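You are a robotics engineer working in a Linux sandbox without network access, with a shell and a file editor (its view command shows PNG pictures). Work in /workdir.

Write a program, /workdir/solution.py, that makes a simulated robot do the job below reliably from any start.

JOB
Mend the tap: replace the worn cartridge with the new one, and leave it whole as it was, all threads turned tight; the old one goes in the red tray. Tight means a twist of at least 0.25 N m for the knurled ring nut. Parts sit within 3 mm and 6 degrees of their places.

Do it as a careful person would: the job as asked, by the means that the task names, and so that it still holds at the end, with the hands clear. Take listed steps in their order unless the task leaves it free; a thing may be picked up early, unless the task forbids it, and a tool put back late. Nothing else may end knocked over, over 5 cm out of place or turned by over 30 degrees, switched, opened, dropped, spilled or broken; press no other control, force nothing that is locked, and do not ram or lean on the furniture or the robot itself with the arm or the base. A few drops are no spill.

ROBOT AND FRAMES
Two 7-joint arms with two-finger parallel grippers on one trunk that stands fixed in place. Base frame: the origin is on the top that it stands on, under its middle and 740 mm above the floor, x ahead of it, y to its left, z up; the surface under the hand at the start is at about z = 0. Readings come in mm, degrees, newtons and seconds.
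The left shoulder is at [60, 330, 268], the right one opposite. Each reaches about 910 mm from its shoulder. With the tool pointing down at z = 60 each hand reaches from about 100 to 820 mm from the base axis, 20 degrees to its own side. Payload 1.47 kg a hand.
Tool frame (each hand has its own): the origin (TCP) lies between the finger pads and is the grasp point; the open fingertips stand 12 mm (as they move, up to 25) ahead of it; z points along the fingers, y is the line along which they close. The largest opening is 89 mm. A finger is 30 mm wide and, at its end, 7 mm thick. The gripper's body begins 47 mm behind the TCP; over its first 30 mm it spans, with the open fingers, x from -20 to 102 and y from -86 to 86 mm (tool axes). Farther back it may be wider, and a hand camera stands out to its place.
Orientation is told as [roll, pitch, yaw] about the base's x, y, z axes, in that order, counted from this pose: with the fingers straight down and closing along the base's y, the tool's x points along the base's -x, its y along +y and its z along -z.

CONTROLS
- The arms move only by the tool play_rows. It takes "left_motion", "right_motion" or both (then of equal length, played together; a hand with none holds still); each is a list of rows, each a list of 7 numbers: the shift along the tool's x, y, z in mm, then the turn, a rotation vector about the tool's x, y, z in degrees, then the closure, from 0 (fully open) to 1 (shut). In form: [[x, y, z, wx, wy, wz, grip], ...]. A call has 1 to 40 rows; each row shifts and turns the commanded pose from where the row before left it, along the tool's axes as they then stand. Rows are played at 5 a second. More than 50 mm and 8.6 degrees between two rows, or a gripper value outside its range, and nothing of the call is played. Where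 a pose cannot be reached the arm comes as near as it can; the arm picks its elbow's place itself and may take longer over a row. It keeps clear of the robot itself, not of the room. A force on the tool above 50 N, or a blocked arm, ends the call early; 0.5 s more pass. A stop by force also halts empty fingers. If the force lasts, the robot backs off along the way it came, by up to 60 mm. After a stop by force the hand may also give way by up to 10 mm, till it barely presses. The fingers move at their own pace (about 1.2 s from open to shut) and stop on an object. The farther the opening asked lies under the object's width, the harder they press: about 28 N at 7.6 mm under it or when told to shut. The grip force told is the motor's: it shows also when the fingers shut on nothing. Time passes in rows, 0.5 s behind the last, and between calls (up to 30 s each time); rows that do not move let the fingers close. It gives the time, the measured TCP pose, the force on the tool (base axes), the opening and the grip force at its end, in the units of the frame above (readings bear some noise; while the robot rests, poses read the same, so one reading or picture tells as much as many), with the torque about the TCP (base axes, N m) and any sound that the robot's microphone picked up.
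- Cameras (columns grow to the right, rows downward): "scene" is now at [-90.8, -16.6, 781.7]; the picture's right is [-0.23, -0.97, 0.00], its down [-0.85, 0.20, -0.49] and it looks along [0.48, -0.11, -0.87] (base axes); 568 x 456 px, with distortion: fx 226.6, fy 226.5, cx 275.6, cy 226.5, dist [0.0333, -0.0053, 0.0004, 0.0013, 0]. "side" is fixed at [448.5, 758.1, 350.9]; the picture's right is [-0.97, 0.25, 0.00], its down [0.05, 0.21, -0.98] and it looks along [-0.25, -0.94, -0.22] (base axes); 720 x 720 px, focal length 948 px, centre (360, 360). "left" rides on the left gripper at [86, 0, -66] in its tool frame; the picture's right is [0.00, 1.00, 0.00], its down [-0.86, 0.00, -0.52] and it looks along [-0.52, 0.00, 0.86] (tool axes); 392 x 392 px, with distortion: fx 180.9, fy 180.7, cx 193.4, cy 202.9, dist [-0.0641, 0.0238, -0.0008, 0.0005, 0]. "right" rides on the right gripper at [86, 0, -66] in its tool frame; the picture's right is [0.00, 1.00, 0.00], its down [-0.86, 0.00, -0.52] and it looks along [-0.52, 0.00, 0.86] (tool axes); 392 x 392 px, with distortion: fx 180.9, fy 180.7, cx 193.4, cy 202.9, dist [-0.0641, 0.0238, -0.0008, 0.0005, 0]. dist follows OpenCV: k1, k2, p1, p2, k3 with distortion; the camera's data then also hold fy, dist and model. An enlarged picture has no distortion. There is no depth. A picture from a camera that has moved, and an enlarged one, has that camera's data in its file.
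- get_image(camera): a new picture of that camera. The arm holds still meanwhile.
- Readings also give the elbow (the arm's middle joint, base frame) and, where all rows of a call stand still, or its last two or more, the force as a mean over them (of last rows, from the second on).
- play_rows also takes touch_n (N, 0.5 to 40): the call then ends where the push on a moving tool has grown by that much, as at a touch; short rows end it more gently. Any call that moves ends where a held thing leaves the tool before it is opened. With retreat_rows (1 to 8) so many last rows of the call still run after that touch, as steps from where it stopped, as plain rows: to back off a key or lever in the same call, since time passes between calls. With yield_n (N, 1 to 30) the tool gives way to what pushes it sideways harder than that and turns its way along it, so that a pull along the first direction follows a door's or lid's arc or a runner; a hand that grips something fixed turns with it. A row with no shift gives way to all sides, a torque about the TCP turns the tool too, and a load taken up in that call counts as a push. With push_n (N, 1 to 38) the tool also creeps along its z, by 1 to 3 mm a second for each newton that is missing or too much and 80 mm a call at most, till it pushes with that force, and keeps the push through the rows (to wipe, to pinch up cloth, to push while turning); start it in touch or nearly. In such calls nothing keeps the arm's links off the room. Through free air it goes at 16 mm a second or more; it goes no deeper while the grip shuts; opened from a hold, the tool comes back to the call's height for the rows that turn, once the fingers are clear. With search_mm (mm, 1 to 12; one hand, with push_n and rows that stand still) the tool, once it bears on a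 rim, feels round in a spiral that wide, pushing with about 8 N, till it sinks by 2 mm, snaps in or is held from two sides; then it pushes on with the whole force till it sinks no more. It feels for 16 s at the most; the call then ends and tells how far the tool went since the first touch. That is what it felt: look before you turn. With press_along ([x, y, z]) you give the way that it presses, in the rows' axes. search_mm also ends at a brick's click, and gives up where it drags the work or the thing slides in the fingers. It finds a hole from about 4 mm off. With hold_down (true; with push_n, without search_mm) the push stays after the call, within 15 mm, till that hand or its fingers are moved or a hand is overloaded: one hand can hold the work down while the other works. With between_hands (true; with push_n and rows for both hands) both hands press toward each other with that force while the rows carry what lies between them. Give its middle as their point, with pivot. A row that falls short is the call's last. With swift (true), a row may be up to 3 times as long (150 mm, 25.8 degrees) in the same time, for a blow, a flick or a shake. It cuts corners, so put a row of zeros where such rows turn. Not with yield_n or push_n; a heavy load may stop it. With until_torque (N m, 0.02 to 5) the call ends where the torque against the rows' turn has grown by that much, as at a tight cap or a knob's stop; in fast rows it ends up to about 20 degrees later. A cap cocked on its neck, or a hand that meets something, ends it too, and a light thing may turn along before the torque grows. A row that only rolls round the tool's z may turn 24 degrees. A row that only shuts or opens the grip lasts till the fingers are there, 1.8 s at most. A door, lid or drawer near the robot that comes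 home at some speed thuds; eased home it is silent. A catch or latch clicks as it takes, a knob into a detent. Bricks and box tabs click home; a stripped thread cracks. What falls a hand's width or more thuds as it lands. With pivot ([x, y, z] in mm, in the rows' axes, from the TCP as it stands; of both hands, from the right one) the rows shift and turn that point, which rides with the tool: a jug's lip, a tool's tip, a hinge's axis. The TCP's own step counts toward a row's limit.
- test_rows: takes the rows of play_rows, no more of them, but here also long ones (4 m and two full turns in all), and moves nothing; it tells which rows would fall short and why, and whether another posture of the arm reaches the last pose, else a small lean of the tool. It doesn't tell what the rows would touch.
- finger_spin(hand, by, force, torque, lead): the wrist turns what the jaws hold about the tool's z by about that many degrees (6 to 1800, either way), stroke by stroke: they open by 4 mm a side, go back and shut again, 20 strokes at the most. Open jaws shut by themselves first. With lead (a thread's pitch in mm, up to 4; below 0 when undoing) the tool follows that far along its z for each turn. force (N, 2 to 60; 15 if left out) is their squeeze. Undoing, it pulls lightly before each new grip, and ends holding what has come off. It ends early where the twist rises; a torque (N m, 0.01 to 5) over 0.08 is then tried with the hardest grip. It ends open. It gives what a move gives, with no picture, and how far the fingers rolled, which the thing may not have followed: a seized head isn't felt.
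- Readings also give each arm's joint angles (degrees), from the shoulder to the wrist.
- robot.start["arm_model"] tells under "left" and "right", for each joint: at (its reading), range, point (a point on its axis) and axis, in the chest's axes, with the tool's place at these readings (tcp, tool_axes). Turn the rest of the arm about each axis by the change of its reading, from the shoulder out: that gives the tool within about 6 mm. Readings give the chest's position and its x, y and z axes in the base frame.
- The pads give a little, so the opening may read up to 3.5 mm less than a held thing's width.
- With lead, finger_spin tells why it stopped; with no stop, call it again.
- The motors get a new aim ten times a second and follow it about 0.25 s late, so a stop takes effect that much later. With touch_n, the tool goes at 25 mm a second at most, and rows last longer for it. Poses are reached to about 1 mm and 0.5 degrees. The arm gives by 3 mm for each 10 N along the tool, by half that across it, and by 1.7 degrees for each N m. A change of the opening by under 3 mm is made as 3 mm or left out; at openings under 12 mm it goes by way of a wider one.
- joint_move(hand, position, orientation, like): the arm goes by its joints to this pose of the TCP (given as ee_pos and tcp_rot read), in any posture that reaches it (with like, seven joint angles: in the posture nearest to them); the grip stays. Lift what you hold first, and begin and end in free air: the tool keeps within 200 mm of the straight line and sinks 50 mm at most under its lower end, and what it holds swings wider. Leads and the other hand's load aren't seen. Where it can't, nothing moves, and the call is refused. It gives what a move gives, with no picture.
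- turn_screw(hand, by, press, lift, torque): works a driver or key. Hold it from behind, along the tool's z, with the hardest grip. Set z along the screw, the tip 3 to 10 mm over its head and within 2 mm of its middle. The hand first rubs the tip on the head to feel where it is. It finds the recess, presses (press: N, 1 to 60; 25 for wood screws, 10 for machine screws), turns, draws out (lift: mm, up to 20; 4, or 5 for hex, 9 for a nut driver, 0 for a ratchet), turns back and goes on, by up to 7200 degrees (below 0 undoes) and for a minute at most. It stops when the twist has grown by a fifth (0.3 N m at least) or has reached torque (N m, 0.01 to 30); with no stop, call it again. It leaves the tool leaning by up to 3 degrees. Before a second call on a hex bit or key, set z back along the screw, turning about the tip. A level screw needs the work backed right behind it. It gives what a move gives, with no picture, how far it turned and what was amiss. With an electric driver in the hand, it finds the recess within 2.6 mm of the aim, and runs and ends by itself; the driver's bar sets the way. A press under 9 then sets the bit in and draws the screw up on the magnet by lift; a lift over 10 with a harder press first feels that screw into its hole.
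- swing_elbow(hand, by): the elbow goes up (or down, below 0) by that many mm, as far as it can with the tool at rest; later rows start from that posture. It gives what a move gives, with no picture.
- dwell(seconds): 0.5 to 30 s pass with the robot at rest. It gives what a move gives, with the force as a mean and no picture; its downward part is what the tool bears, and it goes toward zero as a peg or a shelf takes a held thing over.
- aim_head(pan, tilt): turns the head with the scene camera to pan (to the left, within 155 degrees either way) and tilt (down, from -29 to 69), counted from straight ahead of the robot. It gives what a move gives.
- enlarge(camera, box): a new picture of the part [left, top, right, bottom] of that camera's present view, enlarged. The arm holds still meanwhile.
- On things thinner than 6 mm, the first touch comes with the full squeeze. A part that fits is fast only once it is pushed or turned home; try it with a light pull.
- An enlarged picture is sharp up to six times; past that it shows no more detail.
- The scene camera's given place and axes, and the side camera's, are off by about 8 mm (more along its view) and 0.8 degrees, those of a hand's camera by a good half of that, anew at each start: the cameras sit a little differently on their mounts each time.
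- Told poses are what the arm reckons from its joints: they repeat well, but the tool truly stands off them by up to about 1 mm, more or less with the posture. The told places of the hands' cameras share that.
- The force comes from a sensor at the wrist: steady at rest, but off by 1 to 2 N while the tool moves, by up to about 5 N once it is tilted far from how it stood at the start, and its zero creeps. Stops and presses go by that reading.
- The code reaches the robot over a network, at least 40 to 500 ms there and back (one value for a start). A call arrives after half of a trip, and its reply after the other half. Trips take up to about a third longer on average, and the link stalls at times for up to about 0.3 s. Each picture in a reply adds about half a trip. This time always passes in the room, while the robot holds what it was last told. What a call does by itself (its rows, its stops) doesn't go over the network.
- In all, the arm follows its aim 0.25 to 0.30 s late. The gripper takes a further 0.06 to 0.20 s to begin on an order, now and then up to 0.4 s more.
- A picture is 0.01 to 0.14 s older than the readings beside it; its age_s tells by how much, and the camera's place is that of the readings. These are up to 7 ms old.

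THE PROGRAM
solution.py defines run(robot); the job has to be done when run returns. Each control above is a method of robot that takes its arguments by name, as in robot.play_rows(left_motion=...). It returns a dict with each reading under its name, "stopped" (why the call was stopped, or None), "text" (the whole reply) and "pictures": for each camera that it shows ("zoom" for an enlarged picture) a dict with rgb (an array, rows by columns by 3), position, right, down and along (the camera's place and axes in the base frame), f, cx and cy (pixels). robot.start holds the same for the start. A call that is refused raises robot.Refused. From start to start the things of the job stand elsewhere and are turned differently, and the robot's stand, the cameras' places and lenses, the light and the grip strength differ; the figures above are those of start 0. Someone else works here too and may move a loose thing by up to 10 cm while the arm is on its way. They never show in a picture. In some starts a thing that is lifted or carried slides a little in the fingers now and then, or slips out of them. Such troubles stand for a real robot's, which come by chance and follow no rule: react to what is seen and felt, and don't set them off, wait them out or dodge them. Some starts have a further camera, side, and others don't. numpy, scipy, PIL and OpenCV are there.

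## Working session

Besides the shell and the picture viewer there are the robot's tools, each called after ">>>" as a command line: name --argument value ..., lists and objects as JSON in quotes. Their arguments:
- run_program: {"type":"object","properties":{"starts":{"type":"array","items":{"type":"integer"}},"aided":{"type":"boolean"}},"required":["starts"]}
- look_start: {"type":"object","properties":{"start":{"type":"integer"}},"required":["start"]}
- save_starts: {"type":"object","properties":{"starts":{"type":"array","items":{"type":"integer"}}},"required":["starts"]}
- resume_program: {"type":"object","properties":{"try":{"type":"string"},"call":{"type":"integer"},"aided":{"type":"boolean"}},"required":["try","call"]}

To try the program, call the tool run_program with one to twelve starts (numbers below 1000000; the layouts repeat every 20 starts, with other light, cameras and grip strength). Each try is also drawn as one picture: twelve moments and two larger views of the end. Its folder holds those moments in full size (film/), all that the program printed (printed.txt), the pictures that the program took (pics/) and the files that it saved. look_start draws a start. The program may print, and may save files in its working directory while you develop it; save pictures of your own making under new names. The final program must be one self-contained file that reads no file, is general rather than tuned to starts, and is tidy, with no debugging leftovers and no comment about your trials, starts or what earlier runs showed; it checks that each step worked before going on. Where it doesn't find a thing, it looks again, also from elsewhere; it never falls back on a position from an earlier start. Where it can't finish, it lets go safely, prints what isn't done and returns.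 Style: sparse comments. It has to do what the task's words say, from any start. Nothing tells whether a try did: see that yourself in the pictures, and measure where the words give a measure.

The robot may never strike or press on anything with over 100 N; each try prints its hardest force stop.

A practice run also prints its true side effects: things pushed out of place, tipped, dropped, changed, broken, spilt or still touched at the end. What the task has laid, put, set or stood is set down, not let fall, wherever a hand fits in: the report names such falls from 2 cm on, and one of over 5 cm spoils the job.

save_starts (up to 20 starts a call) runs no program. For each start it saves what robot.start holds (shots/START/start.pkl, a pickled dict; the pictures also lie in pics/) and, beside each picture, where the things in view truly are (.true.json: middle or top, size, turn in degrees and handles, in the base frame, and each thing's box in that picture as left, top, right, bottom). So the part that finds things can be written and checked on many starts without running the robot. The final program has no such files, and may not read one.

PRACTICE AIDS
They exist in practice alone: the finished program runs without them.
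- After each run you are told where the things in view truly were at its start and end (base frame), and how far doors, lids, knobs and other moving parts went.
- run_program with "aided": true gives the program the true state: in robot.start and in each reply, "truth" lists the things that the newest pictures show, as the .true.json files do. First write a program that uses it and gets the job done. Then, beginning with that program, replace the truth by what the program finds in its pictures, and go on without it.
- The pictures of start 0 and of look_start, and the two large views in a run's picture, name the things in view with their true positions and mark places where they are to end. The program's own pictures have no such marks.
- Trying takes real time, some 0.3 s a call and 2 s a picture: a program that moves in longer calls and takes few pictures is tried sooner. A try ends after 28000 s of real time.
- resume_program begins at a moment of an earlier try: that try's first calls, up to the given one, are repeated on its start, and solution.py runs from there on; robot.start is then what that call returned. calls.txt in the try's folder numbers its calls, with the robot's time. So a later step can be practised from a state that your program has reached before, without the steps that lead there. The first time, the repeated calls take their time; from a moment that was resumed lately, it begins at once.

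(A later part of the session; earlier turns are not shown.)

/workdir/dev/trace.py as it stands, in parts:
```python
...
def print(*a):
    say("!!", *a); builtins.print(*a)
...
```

>>> run_program --starts '[182,188,190,222,228,230,183,185,192,194]' --aided true

```text
start 182: the program ran to its end; ended at 1104 s after 598 calls; force stops 0; side effects: none; picture: runs/051_start182/film.png
truly, at the start (base frame, mm): new cartridge middle [202.0, -15.0, 39.0], turned 87.0 degrees; chrome dome middle [170.0, 200.0, 122.0], turned -90.0 degrees; mixer lever middle [136.0, 200.0, 158.0], turned -90.0 degrees; worn cartridge middle [168.0, 200.0, 121.0], turned -90.0 degrees; scrap top [173.0, -155.0, 4.0], turned -76.0 degrees; leaflet middle [414.0, 230.0, 133.0], turned -89.0 degrees
truly, at the end (base frame, mm): new cartridge middle [202.0, -15.0, 39.0], turned 87.0 degrees; knurled ring nut middle [170.0, 200.0, 117.0], turned -90.0 degrees; chrome dome middle [170.0, 200.0, 122.0], turned -90.0 degrees; mixer lever middle [115.0, 258.0, 33.0], turned -73.0 degrees; worn cartridge middle [169.0, 200.0, 121.0], turned -90.0 degrees; scrap top [173.0, -155.0, 4.0], turned -76.0 degrees; leaflet middle [414.0, 230.0, 133.0], turned -89.0 degrees
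lever: stopped in row 4 (left hand): the held thing left the tool; the commanded pose is now the measured one
Stopped: the lever was not found. Not done: take the lever off, take the dome off, unscrew the ring nut, put the worn cartridge in the tray, fit the new cartridge, tighten the ring nut, snap the dome on, snap the lever on.

start 188: the program ran to its end; ended at 2099 s after 1345 calls; force stops 0; side effects: none; picture: runs/051_start188/film.png
truly, at the start (base frame, mm): new cartridge middle [165.0, 116.0, 39.0], turned -72.0 degrees; chrome dome middle [270.0, 250.0, 122.0], turned -90.0 degrees; mixer lever middle [236.0, 250.0, 158.0], turned -90.0 degrees; worn cartridge middle [268.0, 250.0, 121.0], turned -90.0 degrees; scrap top [357.0, 55.0, 4.0], turned -83.0 degrees; leaflet middle [511.0, 395.0, 133.0], turned -87.0 degrees; red tray middle [357.0, 55.0, 13.0], turned -83.0 degrees; contact glue tube middle [590.0, 760.0, 75.0], turned -99.0 degrees
truly, at the end (base frame, mm): new cartridge middle [268.0, 250.0, 121.0], turned -90.0 degrees; chrome dome middle [270.0, 250.0, 122.0], turned 160.0 degrees; mixer lever middle [236.0, 250.0, 158.0], turned -90.0 degrees; worn cartridge middle [362.0, 52.0, 43.0], turned -87.0 degrees; scrap top [362.0, 54.0, 4.0], turned -85.0 degrees; red tray middle [362.0, 54.0, 13.0], turned -85.0 degrees; leaflet middle [512.0, 395.0, 133.0], turned -87.0 degrees
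lever: the held thing left the tool
lever: the hand missed it
ring nut: the held thing left the tool
new cartridge: stopped in row 5 (left hand): the held thing left the tool; the commanded pose is now the measured one
new cartridge: the wall blocked the elbow's way
new cartridge: the wall blocked the elbow's way
new cartridge: stopped in row 1 (right hand): the held thing left the tool; the commanded pose is now the measured one
ring nut: stopped in row 5 (left hand): the held thing left the tool; the commanded pose is now the measured one
ring nut: the held thing left the tool
dome: the held thing left the tool

start 190: the program ran to its end; ended at 2006 s after 1201 calls; force stops 0; side effects: none; picture: runs/051_start190/film.png
truly, at the start (base frame, mm): new cartridge middle [319.0, 210.0, 39.0], turned 103.0 degrees; chrome dome middle [220.0, 200.0, 122.0], turned -90.0 degrees; mixer lever middle [186.0, 200.0, 158.0], turned -90.0 degrees; worn cartridge middle [218.0, 200.0, 121.0], turned -90.0 degrees; scrap top [165.0, -12.0, 4.0], turned -103.0 degrees; leaflet middle [512.0, 223.0, 133.0], turned -85.0 degrees; red tray middle [165.0, -12.0, 13.0], turned -103.0 degrees; contact glue tube middle [540.0, 710.0, 75.0], turned -99.0 degrees
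truly, at the end (base frame, mm): new cartridge middle [218.0, 200.0, 121.0], turned -91.0 degrees; chrome dome middle [220.0, 200.0, 122.0], turned 170.0 degrees; mixer lever middle [186.0, 201.0, 158.0], turned -91.0 degrees; worn cartridge middle [164.0, -19.0, 43.0], turned 70.0 degrees; scrap top [163.0, -19.0, 4.0], turned -102.0 degrees; red tray middle [163.0, -19.0, 13.0], turned -102.0 degrees
dome: the held thing left the tool
worn cartridge: the held thing left the tool
ring nut: the held thing left the tool
ring nut: the wall blocked the elbow's way
ring nut: the wall blocked the elbow's way
ring nut: the wall blocked the elbow's way
ring nut: the wall blocked the elbow's way
ring nut: stopped in row 6 (left hand): the held thing left the tool; the commanded pose is now the measured one
lever: it is not where it was

start 222: the program ran to its end; ended at 1467 s after 813 calls; force stops 0; side effects: none; picture: runs/051_start222/film.png
truly, at the start (base frame, mm): new cartridge middle [202.0, -15.0, 39.0], turned 87.0 degrees; chrome dome middle [170.0, 200.0, 122.0], turned -90.0 degrees; mixer lever middle [136.0, 200.0, 158.0], turned -90.0 degrees; scrap top [173.0, -155.0, 4.0], turned -76.0 degrees; leaflet middle [414.0, 230.0, 133.0], turned -89.0 degrees
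truly, at the end (base frame, mm): new cartridge middle [168.0, 200.0, 121.0], turned -93.0 degrees; chrome dome middle [170.0, 200.0, 122.0], turned -89.0 degrees; mixer lever middle [136.0, 200.0, 158.0], turned -90.0 degrees; worn cartridge middle [172.0, -158.0, 43.0], turned -120.0 degrees; scrap top [173.0, -155.0, 4.0], turned -76.0 degrees; red tray middle [173.0, -155.0, 13.0], turned -76.0 degrees
lever: it does not sit right in the hand
lever: stopped in row 1 (left hand): the held thing left the tool; the commanded pose is now the measured one
worn cartridge: stopped in row 5 (left hand): the held thing left the tool; the commanded pose is now the measured one
ring nut: the held thing left the tool

start 228: the program ran to its end; ended at 1041 s after 837 calls; force stops 0; side effects: none; picture: runs/051_start228/film.png
truly, at the start (base frame, mm): new cartridge middle [165.0, 115.0, 39.0], turned -72.0 degrees; chrome dome middle [270.0, 250.0, 122.0], turned -90.0 degrees; mixer lever middle [236.0, 250.0, 158.0], turned -90.0 degrees; worn cartridge middle [268.0, 250.0, 121.0], turned -90.0 degrees; scrap top [357.0, 55.0, 4.0], turned -83.0 degrees; leaflet middle [512.0, 395.0, 133.0], turned -87.0 degrees; red tray middle [357.0, 55.0, 13.0], turned -83.0 degrees
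truly, at the end (base frame, mm): new cartridge middle [165.0, 115.0, 39.0], turned -72.0 degrees; knurled ring nut middle [270.0, 250.0, 117.0], turned -90.0 degrees; chrome dome middle [490.0, 100.0, 17.0], turned -118.0 degrees; mixer lever middle [209.0, 25.0, 14.0], turned -90.0 degrees; worn cartridge middle [269.0, 250.0, 121.0], turned -90.0 degrees; scrap top [357.0, 54.0, 4.0], turned -83.0 degrees; red tray middle [357.0, 54.0, 13.0], turned -83.0 degrees; leaflet middle [512.0, 395.0, 133.0], turned -87.0 degrees
dome: the held thing left the tool
dome: the wall blocked the elbow's way
dome: the wall blocked the elbow's way
dome: the wall blocked the elbow's way
dome: the wall blocked the elbow's way
dome: the wall blocked the elbow's way
dome: the wall blocked the elbow's way
dome: the wall blocked the elbow's way
Stopped: the dome could not be handled. Not done: take the dome off, unscrew the ring nut, put the worn cartridge in the tray, fit the new cartridge, tighten the ring nut, snap the dome on, snap the lever on.

start 230: the program ran to its end; ended at 1334 s after 910 calls; force stops 0; side effects: none; picture: runs/051_start230/film.png
truly, at the start (base frame, mm): new cartridge middle [319.0, 210.0, 39.0], turned 103.0 degrees; chrome dome middle [220.0, 200.0, 122.0], turned -90.0 degrees; mixer lever middle [186.0, 200.0, 158.0], turned -90.0 degrees; worn cartridge middle [218.0, 200.0, 121.0], turned -90.0 degrees; scrap top [165.0, -12.0, 4.0], turned -103.0 degrees; leaflet middle [512.0, 223.0, 133.0], turned -85.0 degrees; red tray middle [165.0, -12.0, 13.0], turned -103.0 degrees; contact glue tube middle [540.0, 710.0, 75.0], turned -99.0 degrees
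truly, at the end (base frame, mm): new cartridge middle [218.0, 200.0, 121.0], turned -91.0 degrees; chrome dome middle [220.0, 200.0, 122.0], turned 96.0 degrees; mixer lever middle [186.0, 201.0, 158.0], turned -91.0 degrees; worn cartridge middle [164.0, -13.0, 43.0], turned -58.0 degrees; scrap top [165.0, -12.0, 4.0], turned -103.0 degrees; red tray middle [165.0, -12.0, 13.0], turned -103.0 degrees
dome: the held thing left the tool
dome: the hand missed it
dome: stopped in row 20 (left hand): the held thing left the tool; the commanded pose is now the measured one
ring nut: the held thing left the tool
new cartridge: the held thing left the tool

start 183: the program ran to its end; ended at 1317 s after 706 calls; force stops 0; side effects: none; picture: runs/051_start183/film.png
truly, at the start (base frame, mm): new cartridge middle [249.0, 61.0, 39.0], turned -167.0 degrees; chrome dome middle [170.0, 150.0, 122.0], turned -90.0 degrees; mixer lever middle [136.0, 150.0, 158.0], turned -90.0 degrees; scrap top [257.0, -53.0, 4.0], turned -102.0 degrees; leaflet middle [445.0, 312.0, 133.0], turned -70.0 degrees; contact glue tube middle [490.0, 660.0, 75.0], turned -99.0 degrees; red tray middle [257.0, -53.0, 13.0], turned -102.0 degrees
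truly, at the end (base frame, mm): new cartridge middle [236.0, 44.0, 39.0], turned -173.0 degrees; knurled ring nut middle [273.0, 130.0, 9.0], turned -172.0 degrees; chrome dome middle [266.0, 306.0, 17.0], turned -142.0 degrees; mixer lever middle [347.0, 125.0, 14.0], turned 139.0 degrees; worn cartridge middle [169.0, 150.0, 121.0], turned -90.0 degrees; scrap top [257.0, -53.0, 4.0], turned -102.0 degrees; red tray middle [257.0, -53.0, 13.0], turned -102.0 degrees; leaflet middle [445.0, 312.0, 133.0], turned -70.0 degrees
ring nut: the held thing left the tool
ring nut: the hand met something
ring nut: the hand met something
Stopped: the ring nut was not found. Not done: unscrew the ring nut, put the worn cartridge in the tray, fit the new cartridge, tighten the ring nut, snap the dome on, snap the lever on.

start 185: the program ran to its end; ended at 841 s after 542 calls; force stops 0; side effects: none; picture: runs/051_start185/film.png
truly, at the start (base frame, mm): new cartridge middle [218.0, 40.0, 39.0], turned -81.0 degrees; chrome dome middle [170.0, 150.0, 122.0], turned -90.0 degrees; mixer lever middle [136.0, 150.0, 158.0], turned -90.0 degrees; worn cartridge middle [168.0, 150.0, 121.0], turned -90.0 degrees; scrap top [188.0, -77.0, 4.0], turned -126.0 degrees; leaflet middle [435.0, 241.0, 133.0], turned -76.0 degrees; contact glue tube middle [490.0, 660.0, 75.0], turned -99.0 degrees
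truly, at the end (base frame, mm): new cartridge middle [169.0, 150.0, 121.0], turned -92.0 degrees; chrome dome middle [170.0, 150.0, 122.0], turned -89.0 degrees; mixer lever middle [136.0, 150.0, 158.0], turned -90.0 degrees; worn cartridge middle [186.0, -81.0, 43.0], turned -72.0 degrees; scrap top [188.0, -77.0, 4.0], turned -126.0 degrees; red tray middle [188.0, -77.0, 13.0], turned -126.0 degrees
lever: the held thing left the tool

start 192: the program ran to its end; ended at 537 s after 406 calls; force stops 0; side effects: none; picture: runs/051_start192/film.png
truly, at the start (base frame, mm): new cartridge middle [191.0, -41.0, 39.0], turned 149.0 degrees; chrome dome middle [170.0, 100.0, 122.0], turned -90.0 degrees; mixer lever middle [136.0, 100.0, 158.0], turned -90.0 degrees; worn cartridge middle [168.0, 100.0, 121.0], turned -90.0 degrees; scrap top [142.0, -165.0, 4.0], turned -109.0 degrees; leaflet middle [386.0, 137.0, 133.0], turned -72.0 degrees; red tray middle [142.0, -165.0, 13.0], turned -109.0 degrees
truly, at the end (base frame, mm): new cartridge middle [191.0, -41.0, 39.0], turned 149.0 degrees; knurled ring nut middle [265.0, -26.0, 9.0], turned -24.0 degrees; chrome dome middle [365.0, -200.0, 17.0], turned -90.0 degrees; mixer lever middle [276.0, -122.0, 14.0], turned -154.0 degrees; worn cartridge middle [290.0, 26.0, 14.0], turned 1.0 degrees; scrap top [141.0, -165.0, 4.0], turned -109.0 degrees; leaflet middle [388.0, 137.0, 133.0], turned -72.0 degrees; red tray middle [141.0, -165.0, 13.0], turned -109.0 degrees
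worn cartridge: the held thing left the tool
worn cartridge: the other hand did not get it
worn cartridge: the right hand cannot make way
worn cartridge: the right hand cannot make way
worn cartridge: the right hand cannot make way
worn cartridge: the right hand cannot make way
worn cartridge: the right hand cannot make way
worn cartridge: the right hand cannot make way
Stopped: the worn cartridge could not be handled. Not done: put the worn cartridge in the tray, fit the new cartridge, tighten the ring nut, snap the dome on, snap the lever on.

start 194: the program ran to its end; ended at 2265 s after 1304 calls; force stops 1, the hardest at 72 N; side effects: none; picture: runs/051_start194/film.png
truly, at the start (base frame, mm): new cartridge middle [231.0, 4.0, 39.0], turned 94.0 degrees; chrome dome middle [220.0, 150.0, 122.0], turned -90.0 degrees; mixer lever middle [186.0, 150.0, 158.0], turned -90.0 degrees; worn cartridge middle [218.0, 150.0, 121.0], turned -90.0 degrees; scrap top [129.0, -37.0, 4.0], turned -2.0 degrees; leaflet middle [487.0, 345.0, 133.0], turned -111.0 degrees; contact glue tube middle [540.0, 660.0, 75.0], turned -99.0 degrees
truly, at the end (base frame, mm): new cartridge middle [218.0, 150.0, 121.0], turned -91.0 degrees; chrome dome middle [220.0, 150.0, 122.0], turned -119.0 degrees; mixer lever middle [186.0, 151.0, 158.0], turned -91.0 degrees; worn cartridge middle [122.0, -36.0, 43.0], turned -138.0 degrees; scrap top [125.0, -38.0, 4.0], turned 0.0 degrees; red tray middle [125.0, -38.0, 13.0], turned 0.0 degrees
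dome: stopped in row 5 (left hand): the held thing left the tool; the commanded pose is now the measured one
ring nut: stopped in row 14 (left hand): the held thing left the tool; the commanded pose is now the measured one
worn cartridge: the held thing left the tool
worn cartridge: stopped in row 5 (left hand): the force on the tool passed its limit at 72 N (the readings are from after the stop); the commanded pose is now the measured one
worn cartridge: stopped in row 2 (left hand): the held thing left the tool; the commanded pose is now the measured one
ring nut: it is not where it was
ring nut: stopped in row 5 (left hand): the held thing left the tool; the commanded pose is now the measured one
dome: the held thing left the tool
lever: the held thing left the tool
lever: it does not sit right in the hand
```

```bash
cd /workdir && for r in 228 190 188; do echo == $r; grep "RAISED.*elbow\|elbow gaps\|leant" runs/051_start$r/log.txt | sed 's/Mishap("the wall blocked the elbow.s way")//' | cut -c1-330 ; done; n=$(grep -n "RAISED.*elbow" runs/051_start228/log.txt | head -1 | cut -d: -f1); sed -n "$((n-5)),$((n+8))p" runs/051_start228/log.txt | cut -c1-200
```

```text
== 228
      hand_over RAISED  #204 t=304 at r [ 408.6 -146.2  328.9 -179.8   20.9  -42. ] F=[-0.3 -0.6 -0.5] w=70.7 []
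      hand_over RAISED  #302 t=421 at r [ 423.1 -186.4  330.4 -180.1   12.8  -26.5] F=[ 0.3 -0.6  0.3] w=70.7 []
      hand_over RAISED  #396 t=528 at r [ 426.9 -200.1  330.4 -180.4   10.6  -21.3] F=[ 0.8 -0.3  0.1] w=70.7 []
      hand_over RAISED  #496 t=647 at r [ 432.5 -214.2  330.6 -180.1    7.9  -15.6] F=[ 0.7 -0.6  0. ] w=70.7 []
      hand_over RAISED  #594 t=760 at r [ 431.7 -212.9  329.3 -180.1    5.5  -15.8] F=[ 0.1 -0.9 -0.3] w=70.7 []
      hand_over RAISED  #691 t=872 at r [ 431.9 -214.8  329.7 -180.1    7.8  -15.9] F=[-0.2 -1.3 -0.7] w=70.7 []
      hand_over RAISED  #788 t=985 at r [ 431.4 -213.3  330.7 -179.9    7.9  -16.2] F=[-0.1 -0.4  0. ] w=70.7 []
elbow gaps [88, 88, 92, 93, 53, 42, 42, 42, 49, 69, 95, 72, 72, 73, 75, 78, 82, 85, 45, 44, 44, 44, 58, 76, 81, 66, 66, 67, 69, 73, 76, 68, 40, 40, 40, 43, 60, 76, 80, 64, 59, 61, 63, 66, 69, 72, 41, 41, 41, 42, 53, 67, 67, 57, 55, 55, 58, 61, 66, 66, 42, 42, 42, 44, 57, 70, 69, 59, 56, 56, 59, 62, 67, 66, 38, 37, 37, 38, 50, 66
== 190
      hand_over RAISED  #752 t=1299 at r [ 319.1 -180.3  330.4 -180.4   29.3  -58.3] F=[ 1.7 -1.   0. ] w=63.2 []
      stow RAISED  #762 t=1308 at r [ 319.  -180.   329.9 -175.7   28.3  -56.4] F=[ 1.8 -0.8 -0.3] w=63.2 []
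      stow RAISED  #772 t=1318 at r [ 319.6 -180.   330.  -170.8   27.5  -54.5] F=[ 1.5 -0.7 -0.1] w=63.2 []
      stow RAISED  #804 t=1349 at r [ 318.6 -179.7  330.3  -59.4    4.1   -8.5] F=[0.7 0.  0. ] w=63.2 []
elbow gaps [132, 132, 130, 139, 89, 84, 101, 100, 101, 105, 118, 115, 134, 160, 114, 103, 102, 114, 113, 84, 29, 29, 29, 25, 26, 22, 22, 19, 20, 30, 45, 61, 46, 41, 41, 41, 44, 49, 54, 130, 148, 137, 128, 128, 134, 138, 94, 109, 331, 338, 164, 140, 140, 140]
== 188
        approach RAISED  #713 t=1167 at r [ 326.9    9.2  321.4 -190.2    0.2  -70.4] F=[-0.6  0.9 -0.1] w=21.3 []
        approach RAISED  #727 t=1181 at r [ 317.4   17.2  313.2 -192.8    0.   -65.2] F=[-1.  1.  0.] w=21.3 []
elbow gaps [91, 91, 93, 99, 88, 72, 66, 68, 74, 84, 97, 77, 74, 74, 74, 55, 56, 83, 129, 169, 144, 112, 92, 86, 87, 90, 93, 99, 80, 67, 64, 70, 75, 86, 96, 73, 74, 74, 74, 44, 44, 44, 44, 43, 43, 43, 45, 69, 179, 168, 118, 100, 97, 97, 100, 107, 86, 77, 78, 83, 97, 94, 82, 82, 82, 84, 95, 135, 154, 207, 150, 89, 80, 77, 77, 79, 
      identify dome at [391.6 182.2   0. ] [[0.73, 0.73]] -> 0.67 (array([402.8, 172.3,  16.5]), 180, 2) TILTED [402.0, 172.0, 17.0] 180 yaw -162.0 z [0.0, 33.0] [22s]
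    search dome {'name': 'chrome dome', 'centre': [402.0, 172.0, 17.0], 'size': [51.0, 51.0, 33.0], 'yaw': -162.0, 'tilt': 180, 'foot_top_z': [0.0, 33.0]} [215s]
    find_tray  moved 4 [3. 0.] 
        approach dome [402.8 172.3  27.   45.    0.    0. ] strain -110 room 14 q [  36.2   -3.4  -11.6  146.8   -1.1   36.6 -109.7] 
      grasp dome #178 t=270 at l [402.5 171.9  26.7  45.3   0.    0. ] F=[-0.1  0.6  0. ] w=50.7 
      hand_over RAISED Mishap("the wall blocked the elbow's way") #204 t=304 at r [ 408.6 -146.2  328.9 -179.8   20.9  -42. ] F=[-0.3 -0.6 -0.5] w=70.7 []
!! dome: the wall blocked the elbow's way
      stow  right [ 469.1 -259.9  329.8  -40.2    0.1    0.4] q [  37.   -14.   -24.   113.6   -5.5   79.1 -125.1] left [366.6  86.  329.1 179.8 -43.5  90.4] q [ 22.3 -21.2 -21.  153.5  86.7  83.1  -0
        approach dome [490.5  74.8  26.7 149.3   0.    0. ] strain -0 room 28 q [ 36.9  13.8  -6.6 119.4   2.4  47.   -1.9] 
        release dome #244 t=353 at l [490.4  74.8  26.8 149.3   0.1   0. ] F=[-0.3  1.2  0.1] w=63.9 
      stow  right [ 469.1 -259.8  329.8  -40.2    0.1    0.4] q [  37.   -14.   -24.   113.6   -5.5   79.1 -125.1] left [490.4  74.8 205.2 149.4  -0.2   0. ] q [ 38.5   7.2  -8.2 112.2   1.2  60.9  -0
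    free_hands  #249 t=356 at l [490.4  74.8 205.2 149.4  -0.2   0. ] F=[-0.3  0.9 -0.3] w=63.9 [61s]
      approach dome [490.1  74.1 200.  150.    0.    0. ] strain 1 room 45 q [ 38.5   7.7  -8.2 112.4   1.3  60.2  -0.1] 
        approach dome [490.1  74.1 200.   60.    0.    0. ] strain -89 room 84 q [ 32.    7.6  -1.3 112.5   0.1  60.1 -89.1] 
```

```bash
cd /workdir && n=$(grep -n "DROP" runs/051_start192/log.txt | head -1 | cut -d: -f1); sed -n "$n,\$p" runs/051_start192/log.txt | grep -v "  approach worn\|stow  " | head -22 | cut -c1-220; echo; n=$(grep -n "72 N" runs/051_start194/log.txt | head -1 | cut -d: -f1); sed -n "$((n-12)),$((n+3))p" runs/051_start194/log.txt | grep -v "test_rows" | cut -c1-230
```

```text
#### DROP worn cartridge transfer:worn/scrap:worn/approach #204 t=308 at l [ 148.9 -109.6  198.1  127.4   -0.2    0. ] F=[ 0.   0.  -0.3] w=0.0
    approach RAISED Mishap('the held thing left the tool') #204 t=308 at l [ 148.9 -109.6  198.1  127.4   -0.2    0. ] F=[ 0.   0.  -0.3] w=0.0 []
!! worn cartridge: the held thing left the tool
      release worn cartridge #206 t=312 at l [ 148.9 -109.6  198.1  127.4   -0.2    0. ] F=[-0.1  0.1 -0.3] w=40.8 
    free_hands  #210 t=313 at l [ 149.  -109.2  205.5  127.4   -0.1    0. ] F=[ 0.   0.  -0.5] w=40.8 
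      identify worn cartridge at [160.8 -91.2   0. ] [[0.22, 0.3]] -> 0.00  [23s]
   #220 test_rows ['left hand would fall short: row 3, 4, 5, 6 (row 3: the arm would meet the other arm; short by 16.0 mm and 8.0 degrees; no clear po']
   #221 test_rows ['left hand would fall short: row 5, 6, 7, 8 (row 5: the arm would meet the other arm; short by 16.0 mm and 0.0 degrees; no clear po']
   #222 test_rows ['left hand would fall short: row 3, 4, 5, 6, 7, 8 (row 3: the arm would meet the other arm; short by 0.0 mm and 29.0 degrees; no cl']
   #223 test_rows ['left hand would fall short: row 5, 6, 7, 8 (row 5: the arm would meet the other arm; short by 16.0 mm and 0.0 degrees; no clear po']
   #224 test_rows ['left hand would fall short: row 5, 6, 7, 8 (row 5: the arm would meet the other arm; short by 16.0 mm and 0.0 degrees; no clear po']
   #225 test_rows ['left hand would fall short: row 2, 3, 4, 5 (row 2: the arm would meet the other arm; short by 15.0 mm and 4.0 degrees; no clear po']
   #226 test_rows ['left hand would fall short: row 4, 5, 6, 7 (row 4: the arm would meet the other arm; short by 15.0 mm and 0.0 degrees; no clear po']
   #227 test_rows ['left hand would fall short: row 3, 4, 5, 6, 7 (row 3: the arm would meet the other arm; short by 0.0 mm and 29.0 degrees; no clear']
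   #228 test_rows ['left hand would fall short: row 4, 5, 6, 7 (row 4: the arm would meet the other arm; short by 15.0 mm and 0.0 degrees; no clear po']
   #229 test_rows ['left hand would fall short: row 4, 5, 6, 7 (row 4: the arm would meet the other arm; short by 15.0 mm and 0.0 degrees; no clear po']
   #230 test_rows ['left hand would fall short: row 7, 8, 9, 10 (row 7: the arm would meet the other arm; short by 52.0 mm and 0.0 degrees; no clear p']
   #231 test_rows ['left hand would fall short: row 5, 6, 7, 8, 9, 10 (row 5: the arm would meet the other arm; short by 0.0 mm and 17.0 degrees; no c']
   #232 test_rows ['left hand would fall short: row 7, 8, 9, 10 (row 7: the arm would meet the other arm; short by 51.0 mm and 0.0 degrees; no clear p']
   #233 test_rows ['left hand would fall short: row 5, 6, 7, 8 (row 5: the arm would meet the other arm; short by 32.0 mm and 40.0 degrees; no clear p']
   #234 test_rows ['left hand would fall short: row 3, 4, 5, 6, 7, 8, 9, 10 (row 3: the arm would meet the other arm; short by 0.0 mm and 15.0 degrees']
   #240 test_rows ['left hand would fall short: row 1, 2, 3, 4, 5, 6, 7, 8 (row 1: the arm would meet the other arm; short by 100.0 mm and 0.0 degrees']

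        approach worn cartridge [258.   77.7 200.  120.    0.    0. ] strain -8 room 73 q [ 64.3 -28.3 -11.4 147.8  -6.1  60.5  -2.8] 
      identify worn cartridge at [ 84.8 -22.3   4. ] [[0.3, 0.32]] -> 0.00  [17s]
      approach worn cartridge [136. -64. 200.  90.   0.   0.] strain -11 room 63 q [ 78.3 -11.2   0.8 133.7   0.1  57.5 -11.1] 
        approach worn cartridge [122.6 -65.  200.  180.    0.    0. ] strain 81 room 58 q [ 72.3 -11.7   8.3 134.1   2.   57.3  79.1] 
      identify worn cartridge at [122.6 -65.    4. ] [[0.41, 0.54]] -> 0.46 (array([ 92.7, -69.4,  25. ]), 79, -180) TILTED [93.0, -70.0, 26.0] 80 yaw 80.0 z [-3.0, 55.0] 
    search worn cartridge {'name': 'worn cartridge', 'centre': [93.0, -70.0, 26.0], 'size': [30.0, 33.0, 78.0], 'yaw': 80.0, 'tilt': 80, 'foot_top_z': [-3.0, 55.0]} [79s]
    find_tray  moved 4 [-1.  2.] 
        approach RAISED NoRoom('the hand has no room') #423 t=699 at l [122.6 -64.9 199.8 179.8   0.    0.1] F=[ 0.2 -0.2 -0.1] w=40.3 []
      stow  left [290.7 400.  329.7 180.2  -0.1   0. ] q [  8.2 -49.5 -15.1 137.8 -11.4  90.7  -1.7] left [290.7 400.  329.7 180.2  -0.1   0. ] q [  8.2 -49.5 -15.1 137.8 -11.4  90.7  -1.7] right [ 470.5 -355.   330.4  -39.8   -0.
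        approach RAISED NoRoom('the hand has no room') #428 t=636 at r [ 470.5 -355.   330.4  -39.8   -0.1    0. ] F=[-0.1  0.2  0.6] w=57.3 []
      stow  right [ 470.5 -354.9  330.4  -39.8   -0.1    0. ] q [  14.5  -13.9  -15.7  114.1   -3.9   79.3 -140.3] left [290.7 400.  329.7 180.2  -0.1   0. ] q [  8.2 -49.5 -15.1 137.8 -11.4  90.7  -1.7] right [ 470.5 -354.9  330.
        approach worn cartridge [116.2 -69.3  68.7  90.    0.    0. ] strain -8 room 20 q [ 42.4  -5.5  39.4 139.3   5.   45.2 -11.8] 
   #437 play_rows ['stopped in row 5 (left hand): the force on the tool passed its limit at 72 N (the readings are from after the stop); the commanded pose is now the measured one']
      drag RAISED Mishap('stopped in row 5 (left hand): the force on the tool passed its limit at 72 N (the readings are from after the stop); the commanded pose is now the measured one') #437 t=736 at l [123.8 -63.   57.9  90.   
!! worn cartridge: stopped in row 5 (left hand): the force on the tool passed its limit at 72 N (the readings are from after the stop); the commanded pose is now the measured one
   #439 play_rows ['stopped in row 2 (left hand): the held thing left the tool; the commanded pose is now the measured one']
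```

```bash
cd /workdir && n=$(grep -n "DROP" runs/051_start192/log.txt | head -1 | cut -d: -f1); sed -n "$n,\$p" runs/051_start192/log.txt | grep -v "stow  \|test_rows" | grep -A4 -B1 "search worn" | head -9 | cut -c1-220; echo;  n=$(grep -n "DROP" runs/051_start183/log.txt | head -1 | cut -d: -f1); sed -n "$n,\$p" runs/051_start183/log.txt | grep -v "stow  \|test_rows\|approach ring nut .* 2[09]0\.\|free_hands" | head -42 | cut -c1-200
```

```text
      identify worn cartridge at [ 240.2 -256.6    0. ] [[0.49, 0.53]] -> 0.48 (array([ 260.8, -247.8,   16.8]), 87, 27) TILTED [261.0, -249.0, 14.0] 90 yaw 117.0 z [-8.0, 36.0] 
    search worn cartridge {'name': 'worn cartridge', 'centre': [261.0, -249.0, 14.0], 'size': [30.0, 33.0, 78.0], 'yaw': 117.0, 'tilt': 90, 'foot_top_z': [-8.0, 36.0]} [234s]
    find_tray  moved 7 [-3.7  2.3] 
        approach worn cartridge [ 239.6 -258.6   27.    27.1    0.     0. ] strain -80 room 31 q [ 55.5  38.7  22.5  89.1 -16.7  55.4 -69.8] 
      grasp worn cartridge #363 t=448 at l [ 239.6 -259.1   27.5   26.7    0.1    0.3] F=[ 0.1  0.1 -0.4] w=28.9 
      hand_over RAISED Mishap('the other hand did not get it') #387 t=488 at r [ 289.7 -100.1  330.6 -180.1    0.2  -90.3] F=[-0.1  0.2 -0.4] w=40.8 []

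#### DROP ring nut transfer:ring/park:ring/approach #166 t=302 at l [268.3  83.1 197.1 185.5  -0.3  -0.3] F=[-0.6  0.2 -0.4] w=0.0
    approach RAISED Mishap('the held thing left the tool') #166 t=302 at l [268.3  83.1 197.1 185.5  -0.3  -0.3] F=[-0.6  0.2 -0.4] w=0.0 []
!! ring nut: the held thing left the tool
      release ring nut #168 t=307 at l [268.3  83.1 197.  185.5  -0.3  -0.3] F=[-0.6  0.1 -0.5] w=63.1 
      identify ring nut at [270.   88.5   0. ] [[0.39, 0.59]] -> 0.00  [19s]
      identify ring nut at [274.   48.5   0. ] [[0.31, 0.37]] -> 0.00  
      identify ring nut at [307.8 101.1   0. ] [[0.34, 0.37]] -> 0.07  [17s]
      identify ring nut at [220.6  41.1   0.1] [[0.49, 0.65]] -> 0.01  
      identify ring nut at [224.1  92.8   5.9] [[0.42, 0.51]] -> 0.00  [27s]
      identify ring nut at [181.4  71.5   4.7] [[0.37, 0.5]] -> 0.00  [28s]
      identify ring nut at [210.2 132.5  11.6] [[0.54, 0.66]] -> 0.00  [15s]
      identify ring nut at [290.4 145.4   0. ] [[0.69, 0.79]] -> 0.64 (array([298.3, 155. ,  19.3]), 149, -15) TILTED [297.0, 155.0, 19.0] 149 yaw -30.0 z [-2.0, 41.0] [17s]
    search ring nut {'name': 'knurled ring nut', 'centre': [297.0, 155.0, 19.0], 'size': [44.0, 44.0, 18.0], 'yaw': -30.0, 'tilt': 149, 'foot_top_z': [-2.0, 41.0]} [212s]
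        approach ring nut [298.3 155.   27.3 135.    0.    0. ] strain -9 room 3 q [ 42.5 -19.4  -6.8 162.6  -3.6  36.6  -6.1] 
      grasp RAISED Mishap('the hand met something') #253 t=466 at l [297.4 154.5  34.5 135.4  -0.2  -0.4] F=[-0.5  0.4  0.2] w=59.7 []
!! ring nut: the hand met something
      identify ring nut at [298.3 155.4   0. ] [[0.78, 0.8]] -> 0.70 (array([293.8, 156.1,  17.3]), 155, -23) TILTED [293.0, 156.0, 18.0] 153 yaw -33.0 z [-1.0, 38.0] 
    search ring nut {'name': 'knurled ring nut', 'centre': [293.0, 156.0, 18.0], 'size': [44.0, 44.0, 18.0], 'yaw': -33.0, 'tilt': 153, 'foot_top_z': [-1.0, 38.0]} 
        approach ring nut [293.8 156.1  27.  255.    0.    0. ] strain 112 room 4 q [ 14.6 -21.7  24.6 163.   14.9  38.  100.4] 
      grasp RAISED Mishap('the hand met something') #271 t=499 at l [293.7 155.9  44.2 254.7  -0.2   0. ] F=[-1.5  0.7  0.8] w=59.3 []
!! ring nut: the hand met something
      identify ring nut at [293.8 156.4   0. ] [[0.78, 0.8]] -> 0.70 (array([293.8, 156.2,  17.3]), 155, -22) TILTED [293.0, 156.0, 18.0] 153 yaw -33.0 z [-1.0, 38.0] 
    search ring nut {'name': 'knurled ring nut', 'centre': [293.0, 156.0, 18.0], 'size': [44.0, 44.0, 18.0], 'yaw': -33.0, 'tilt': 153, 'foot_top_z': [-1.0, 38.0]} [16s]
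        approach RAISED NoRoom('the hand has no room') #284 t=518 at l [293.4 155.8 200.2  60.1  -0.1   0. ] F=[-0.5  0.5 -0.6] w=59.3 []
        approach RAISED NoRoom('the hand has no room') #289 t=506 at r [ 470.1 -354.8  330.   -40.1    0.    -0.1] F=[ 0.1 -0.2  0.2] w=0.0 []
        approach ring nut [295.  155.7  63.7  45.    0.    0. ] strain -98 room 13 q [ 53.3 -27.2 -17.5 160.2 -11.1  46.7 -89.4] 
      drag ring nut #300 t=555 at l [341.5 172.6 112.2  45.2   0.1   0.2] F=[-0.6  0.7 -1.2] w=0.0 [19s]
    retrieve ring nut #300 t=555 at l [341.5 172.6 112.2  45.2   0.1   0.2] F=[-0.6  0.7 -1.2] w=0.0 [30s]
        identify ring nut at [279.4 170.7   0. ] [[0.85, 0.85]] -> 0.81 (array([279.4, 170.7,   8.9]), 180, -4) TILTED [279.0, 171.0, 9.0] 180 yaw 1.0 z [0.0, 18.0] [15s]
      identify ring nut at [330.5 166.    0. ] [[0.85, 0.85]] -> 0.81 (array([279.4, 170.7,   8.9]), 180, -4) TILTED [279.0, 171.0, 9.0] 180 yaw 1.0 z [0.0, 18.0] [34s]
    search ring nut {'name': 'knurled ring nut', 'centre': [279.0, 171.0, 9.0], 'size': [44.0, 44.0, 18.0], 'yaw': 1.0, 'tilt': 180, 'foot_top_z': [0.0, 18.0]} [40s]
        approach RAISED NoRoom('the hand has no room') #318 t=587 at l [279.6 171.4 199.3 180.    0.2   0. ] F=[-0.6  0.2 -0.6] w=0.0 []
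        approach RAISED NoRoom('the hand has no room') #323 t=561 at r [ 470.1 -354.9  330.   -40.1    0.    -0.1] F=[ 0.  -0.3  0.1] w=0.0 []
        approach RAISED NoRoom('the hand has no room') #326 t=603 at l [290.1 401.3 329.5 179.9   0.3   0. ] F=[-0.7  0.5 -0.8] w=0.0 []
        approach RAISED NoRoom('the hand has no room') #326 t=603 at l [290.1 401.3 329.5 179.9   0.3   0. ] F=[-0.7  0.5 -0.8] w=0.0 []
        approach RAISED NoRoom('the hand has no room') #326 t=603 at l [290.1 401.3 329.5 179.9   0.3   0. ] F=[-0.7  0.5 -0.8] w=0.0 []
        approach RAISED NoRoom('the hand has no room') #326 t=603 at l [290.1 401.3 329.5 179.9   0.3   0. ] F=[-0.7  0.5 -0.8] w=0.0 []
        approach RAISED NoRoom('the hand has no room') #326 t=603 at l [290.1 401.3 329.5 179.9   0.3   0. ] F=[-0.7  0.5 -0.8] w=0.0 []
        approach RAISED NoRoom('the hand has no room') #326 t=603 at l [290.1 401.3 329.5 179.9   0.3   0. ] F=[-0.7  0.5 -0.8] w=0.0 []
        approach RAISED NoRoom('the hand has no room') #326 t=603 at l [290.1 401.3 329.5 179.9   0.3   0. ] F=[-0.7  0.5 -0.8] w=0.0 []
        approach ring nut [283.5 186.3  49.   75.   40.    0. ] strain -72 room 6 q [  11.2  -18.1  -15.6  164.    41.    55.7 -138.7] 
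      drag ring nut #335 t=623 at l [311.8 209.2  81.7  74.9  39.9  -0.1] F=[-1.   0.4 -0.7] w=0.0 [17s]
```

```bash
cd /workdir && cat > solution.py <<'EOF'
def run(robot):
    s = robot.start
    print(s["right_ee_pos"], s["right_tcp_rot"], s["right_elbow"], s["right_joint angles"])
    for by in (10, 20, 150):
        s = robot.swing_elbow(hand="right", by=by)
        print(by, s["right_ee_pos"], s["right_elbow"], s["right_joint angles"], s["stopped"])
EOF
```

```text
(no output)
```

>>> resume_program --try "051_start228" --call 204

```text
start 228: the program ran to its end; ended at 307 s after 3 calls; force stops 0; side effects: tp dome is still touched; picture: runs/052_start228/film.png
truly, at the start (base frame, mm): new cartridge middle [165.0, 115.0, 39.0], turned -72.0 degrees; chrome dome middle [270.0, 250.0, 122.0], turned -90.0 degrees; mixer lever middle [236.0, 250.0, 158.0], turned -90.0 degrees; worn cartridge middle [268.0, 250.0, 121.0], turned -90.0 degrees; scrap top [357.0, 55.0, 4.0], turned -83.0 degrees; leaflet middle [512.0, 395.0, 133.0], turned -87.0 degrees; red tray middle [357.0, 55.0, 13.0], turned -83.0 degrees
truly, at the end (base frame, mm): new cartridge middle [165.0, 115.0, 39.0], turned -72.0 degrees; knurled ring nut middle [270.0, 250.0, 117.0], turned -90.0 degrees; chrome dome middle [368.0, 76.0, 329.0], turned 0.0 degrees; mixer lever middle [209.0, 25.0, 14.0], turned -90.0 degrees; worn cartridge middle [269.0, 250.0, 121.0], turned -90.0 degrees; scrap top [357.0, 54.0, 4.0], turned -83.0 degrees; red tray middle [357.0, 54.0, 13.0], turned -83.0 degrees; leaflet middle [512.0, 395.0, 133.0], turned -87.0 degrees
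[408.7, -146.1, 329.1] [-42.0, 20.9, -179.8] [-64.0, -393.0, 531.0] [23.3, -37.9, -9.7, 147.3, 41.8, 48.5, -16.6]
10 [408.8, -146.1, 329.4] [-64.0, -393.0, 531.0] [23.2, -37.9, -9.7, 147.3, 41.8, 48.5, -16.6] None
20 [408.8, -146.1, 329.4] [-64.0, -393.0, 531.0] [23.2, -37.9, -9.7, 147.3, 41.8, 48.5, -16.6] None
150 [408.8, -146.1, 329.4] [-64.0, -393.0, 531.0] [23.2, -37.9, -9.7, 147.3, 41.8, 48.5, -16.6] None
```

>>> resume_program --try "051_start190" --call 752

```text
start 190: the program ran to its end; ended at 1303 s after 3 calls; force stops 0; side effects: tp nut is still touched; picture: runs/053_start190/film.png
truly, at the start (base frame, mm): new cartridge middle [319.0, 210.0, 39.0], turned 103.0 degrees; chrome dome middle [220.0, 200.0, 122.0], turned -90.0 degrees; mixer lever middle [186.0, 200.0, 158.0], turned -90.0 degrees; worn cartridge middle [218.0, 200.0, 121.0], turned -90.0 degrees; scrap top [165.0, -12.0, 4.0], turned -103.0 degrees; leaflet middle [512.0, 223.0, 133.0], turned -85.0 degrees; red tray middle [165.0, -12.0, 13.0], turned -103.0 degrees; contact glue tube middle [540.0, 710.0, 75.0], turned -99.0 degrees
truly, at the end (base frame, mm): new cartridge middle [219.0, 200.0, 121.0], turned -90.0 degrees; knurled ring nut middle [292.0, 7.0, 331.0], turned 0.0 degrees; chrome dome middle [316.0, 324.0, 17.0], turned 35.0 degrees; mixer lever middle [277.0, -24.0, 14.0], turned -140.0 degrees; worn cartridge middle [164.0, -19.0, 43.0], turned 70.0 degrees; scrap top [163.0, -19.0, 4.0], turned -102.0 degrees; red tray middle [163.0, -19.0, 13.0], turned -102.0 degrees; leaflet middle [512.0, 223.0, 133.0], turned -85.0 degrees
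[318.9, -180.3, 330.5] [-58.3, 29.3, 179.6] [-160.0, -454.8, 425.1] [24.4, -67.4, -25.0, 166.3, 40.1, 53.7, -25.7]
10 [319.2, -179.9, 330.9] [-163.0, -442.0, 429.9] [22.0, -66.2, -23.1, 166.0, 42.8, 55.2, -27.4] None
20 [319.1, -179.9, 330.5] [-168.1, -401.0, 446.2] [13.6, -63.0, -17.4, 165.1, 49.8, 61.0, -32.9] None
150 [319.0, -179.8, 330.4] [-166.2, -327.1, 462.2] [-2.3, -59.4, -7.1, 163.6, 59.1, 72.3, -40.4] None
```

```bash
cd /workdir && ls src dev && wc -l src/*.py && cat mk && cat dev/ed.py
```

```text
dev:
a1.py
a2.py
a3.py
calib.py
drop.py
e1.py
e2.py
e3.py
e4.py
e5.py
e6.py
e7.py
e8.py
e9.py
ed.py
feas.py
flip.py
lib.py
mkres.py
off.py
perch.py
probe.py
res.py
tools.py
trace.py
world.py

src:
1_geom.py
2_vision.py
3_arm.py
4_bench.py
5_search.py
6_job.py
  181 src/1_geom.py
  176 src/2_vision.py
  225 src/3_arm.py
  266 src/4_bench.py
  109 src/5_search.py
  541 src/6_job.py
 1498 total
#!/bin/sh
cd /workdir; cat src/*.py "$@" > solution.py; python3 -c "import ast;ast.parse(open('solution.py').read())"
def sub(f, a, b, n=1):
    f='/workdir/'+f; s=open(f).read(); assert s.count(a)>=1, (f,a); open(f,'w').write(s.replace(a,b,n))
def between(f, a, b, new):
    f='/workdir/'+f; s=open(f).read(); i=s.index(a); j=s.index(b,i); open(f,'w').write(s[:i]+new+s[j:])
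G,V,A,B,S,J,T='src/1_geom.py','src/2_vision.py','src/3_arm.py','src/4_bench.py','src/5_search.py','src/6_job.py','dev/trace.py'
```

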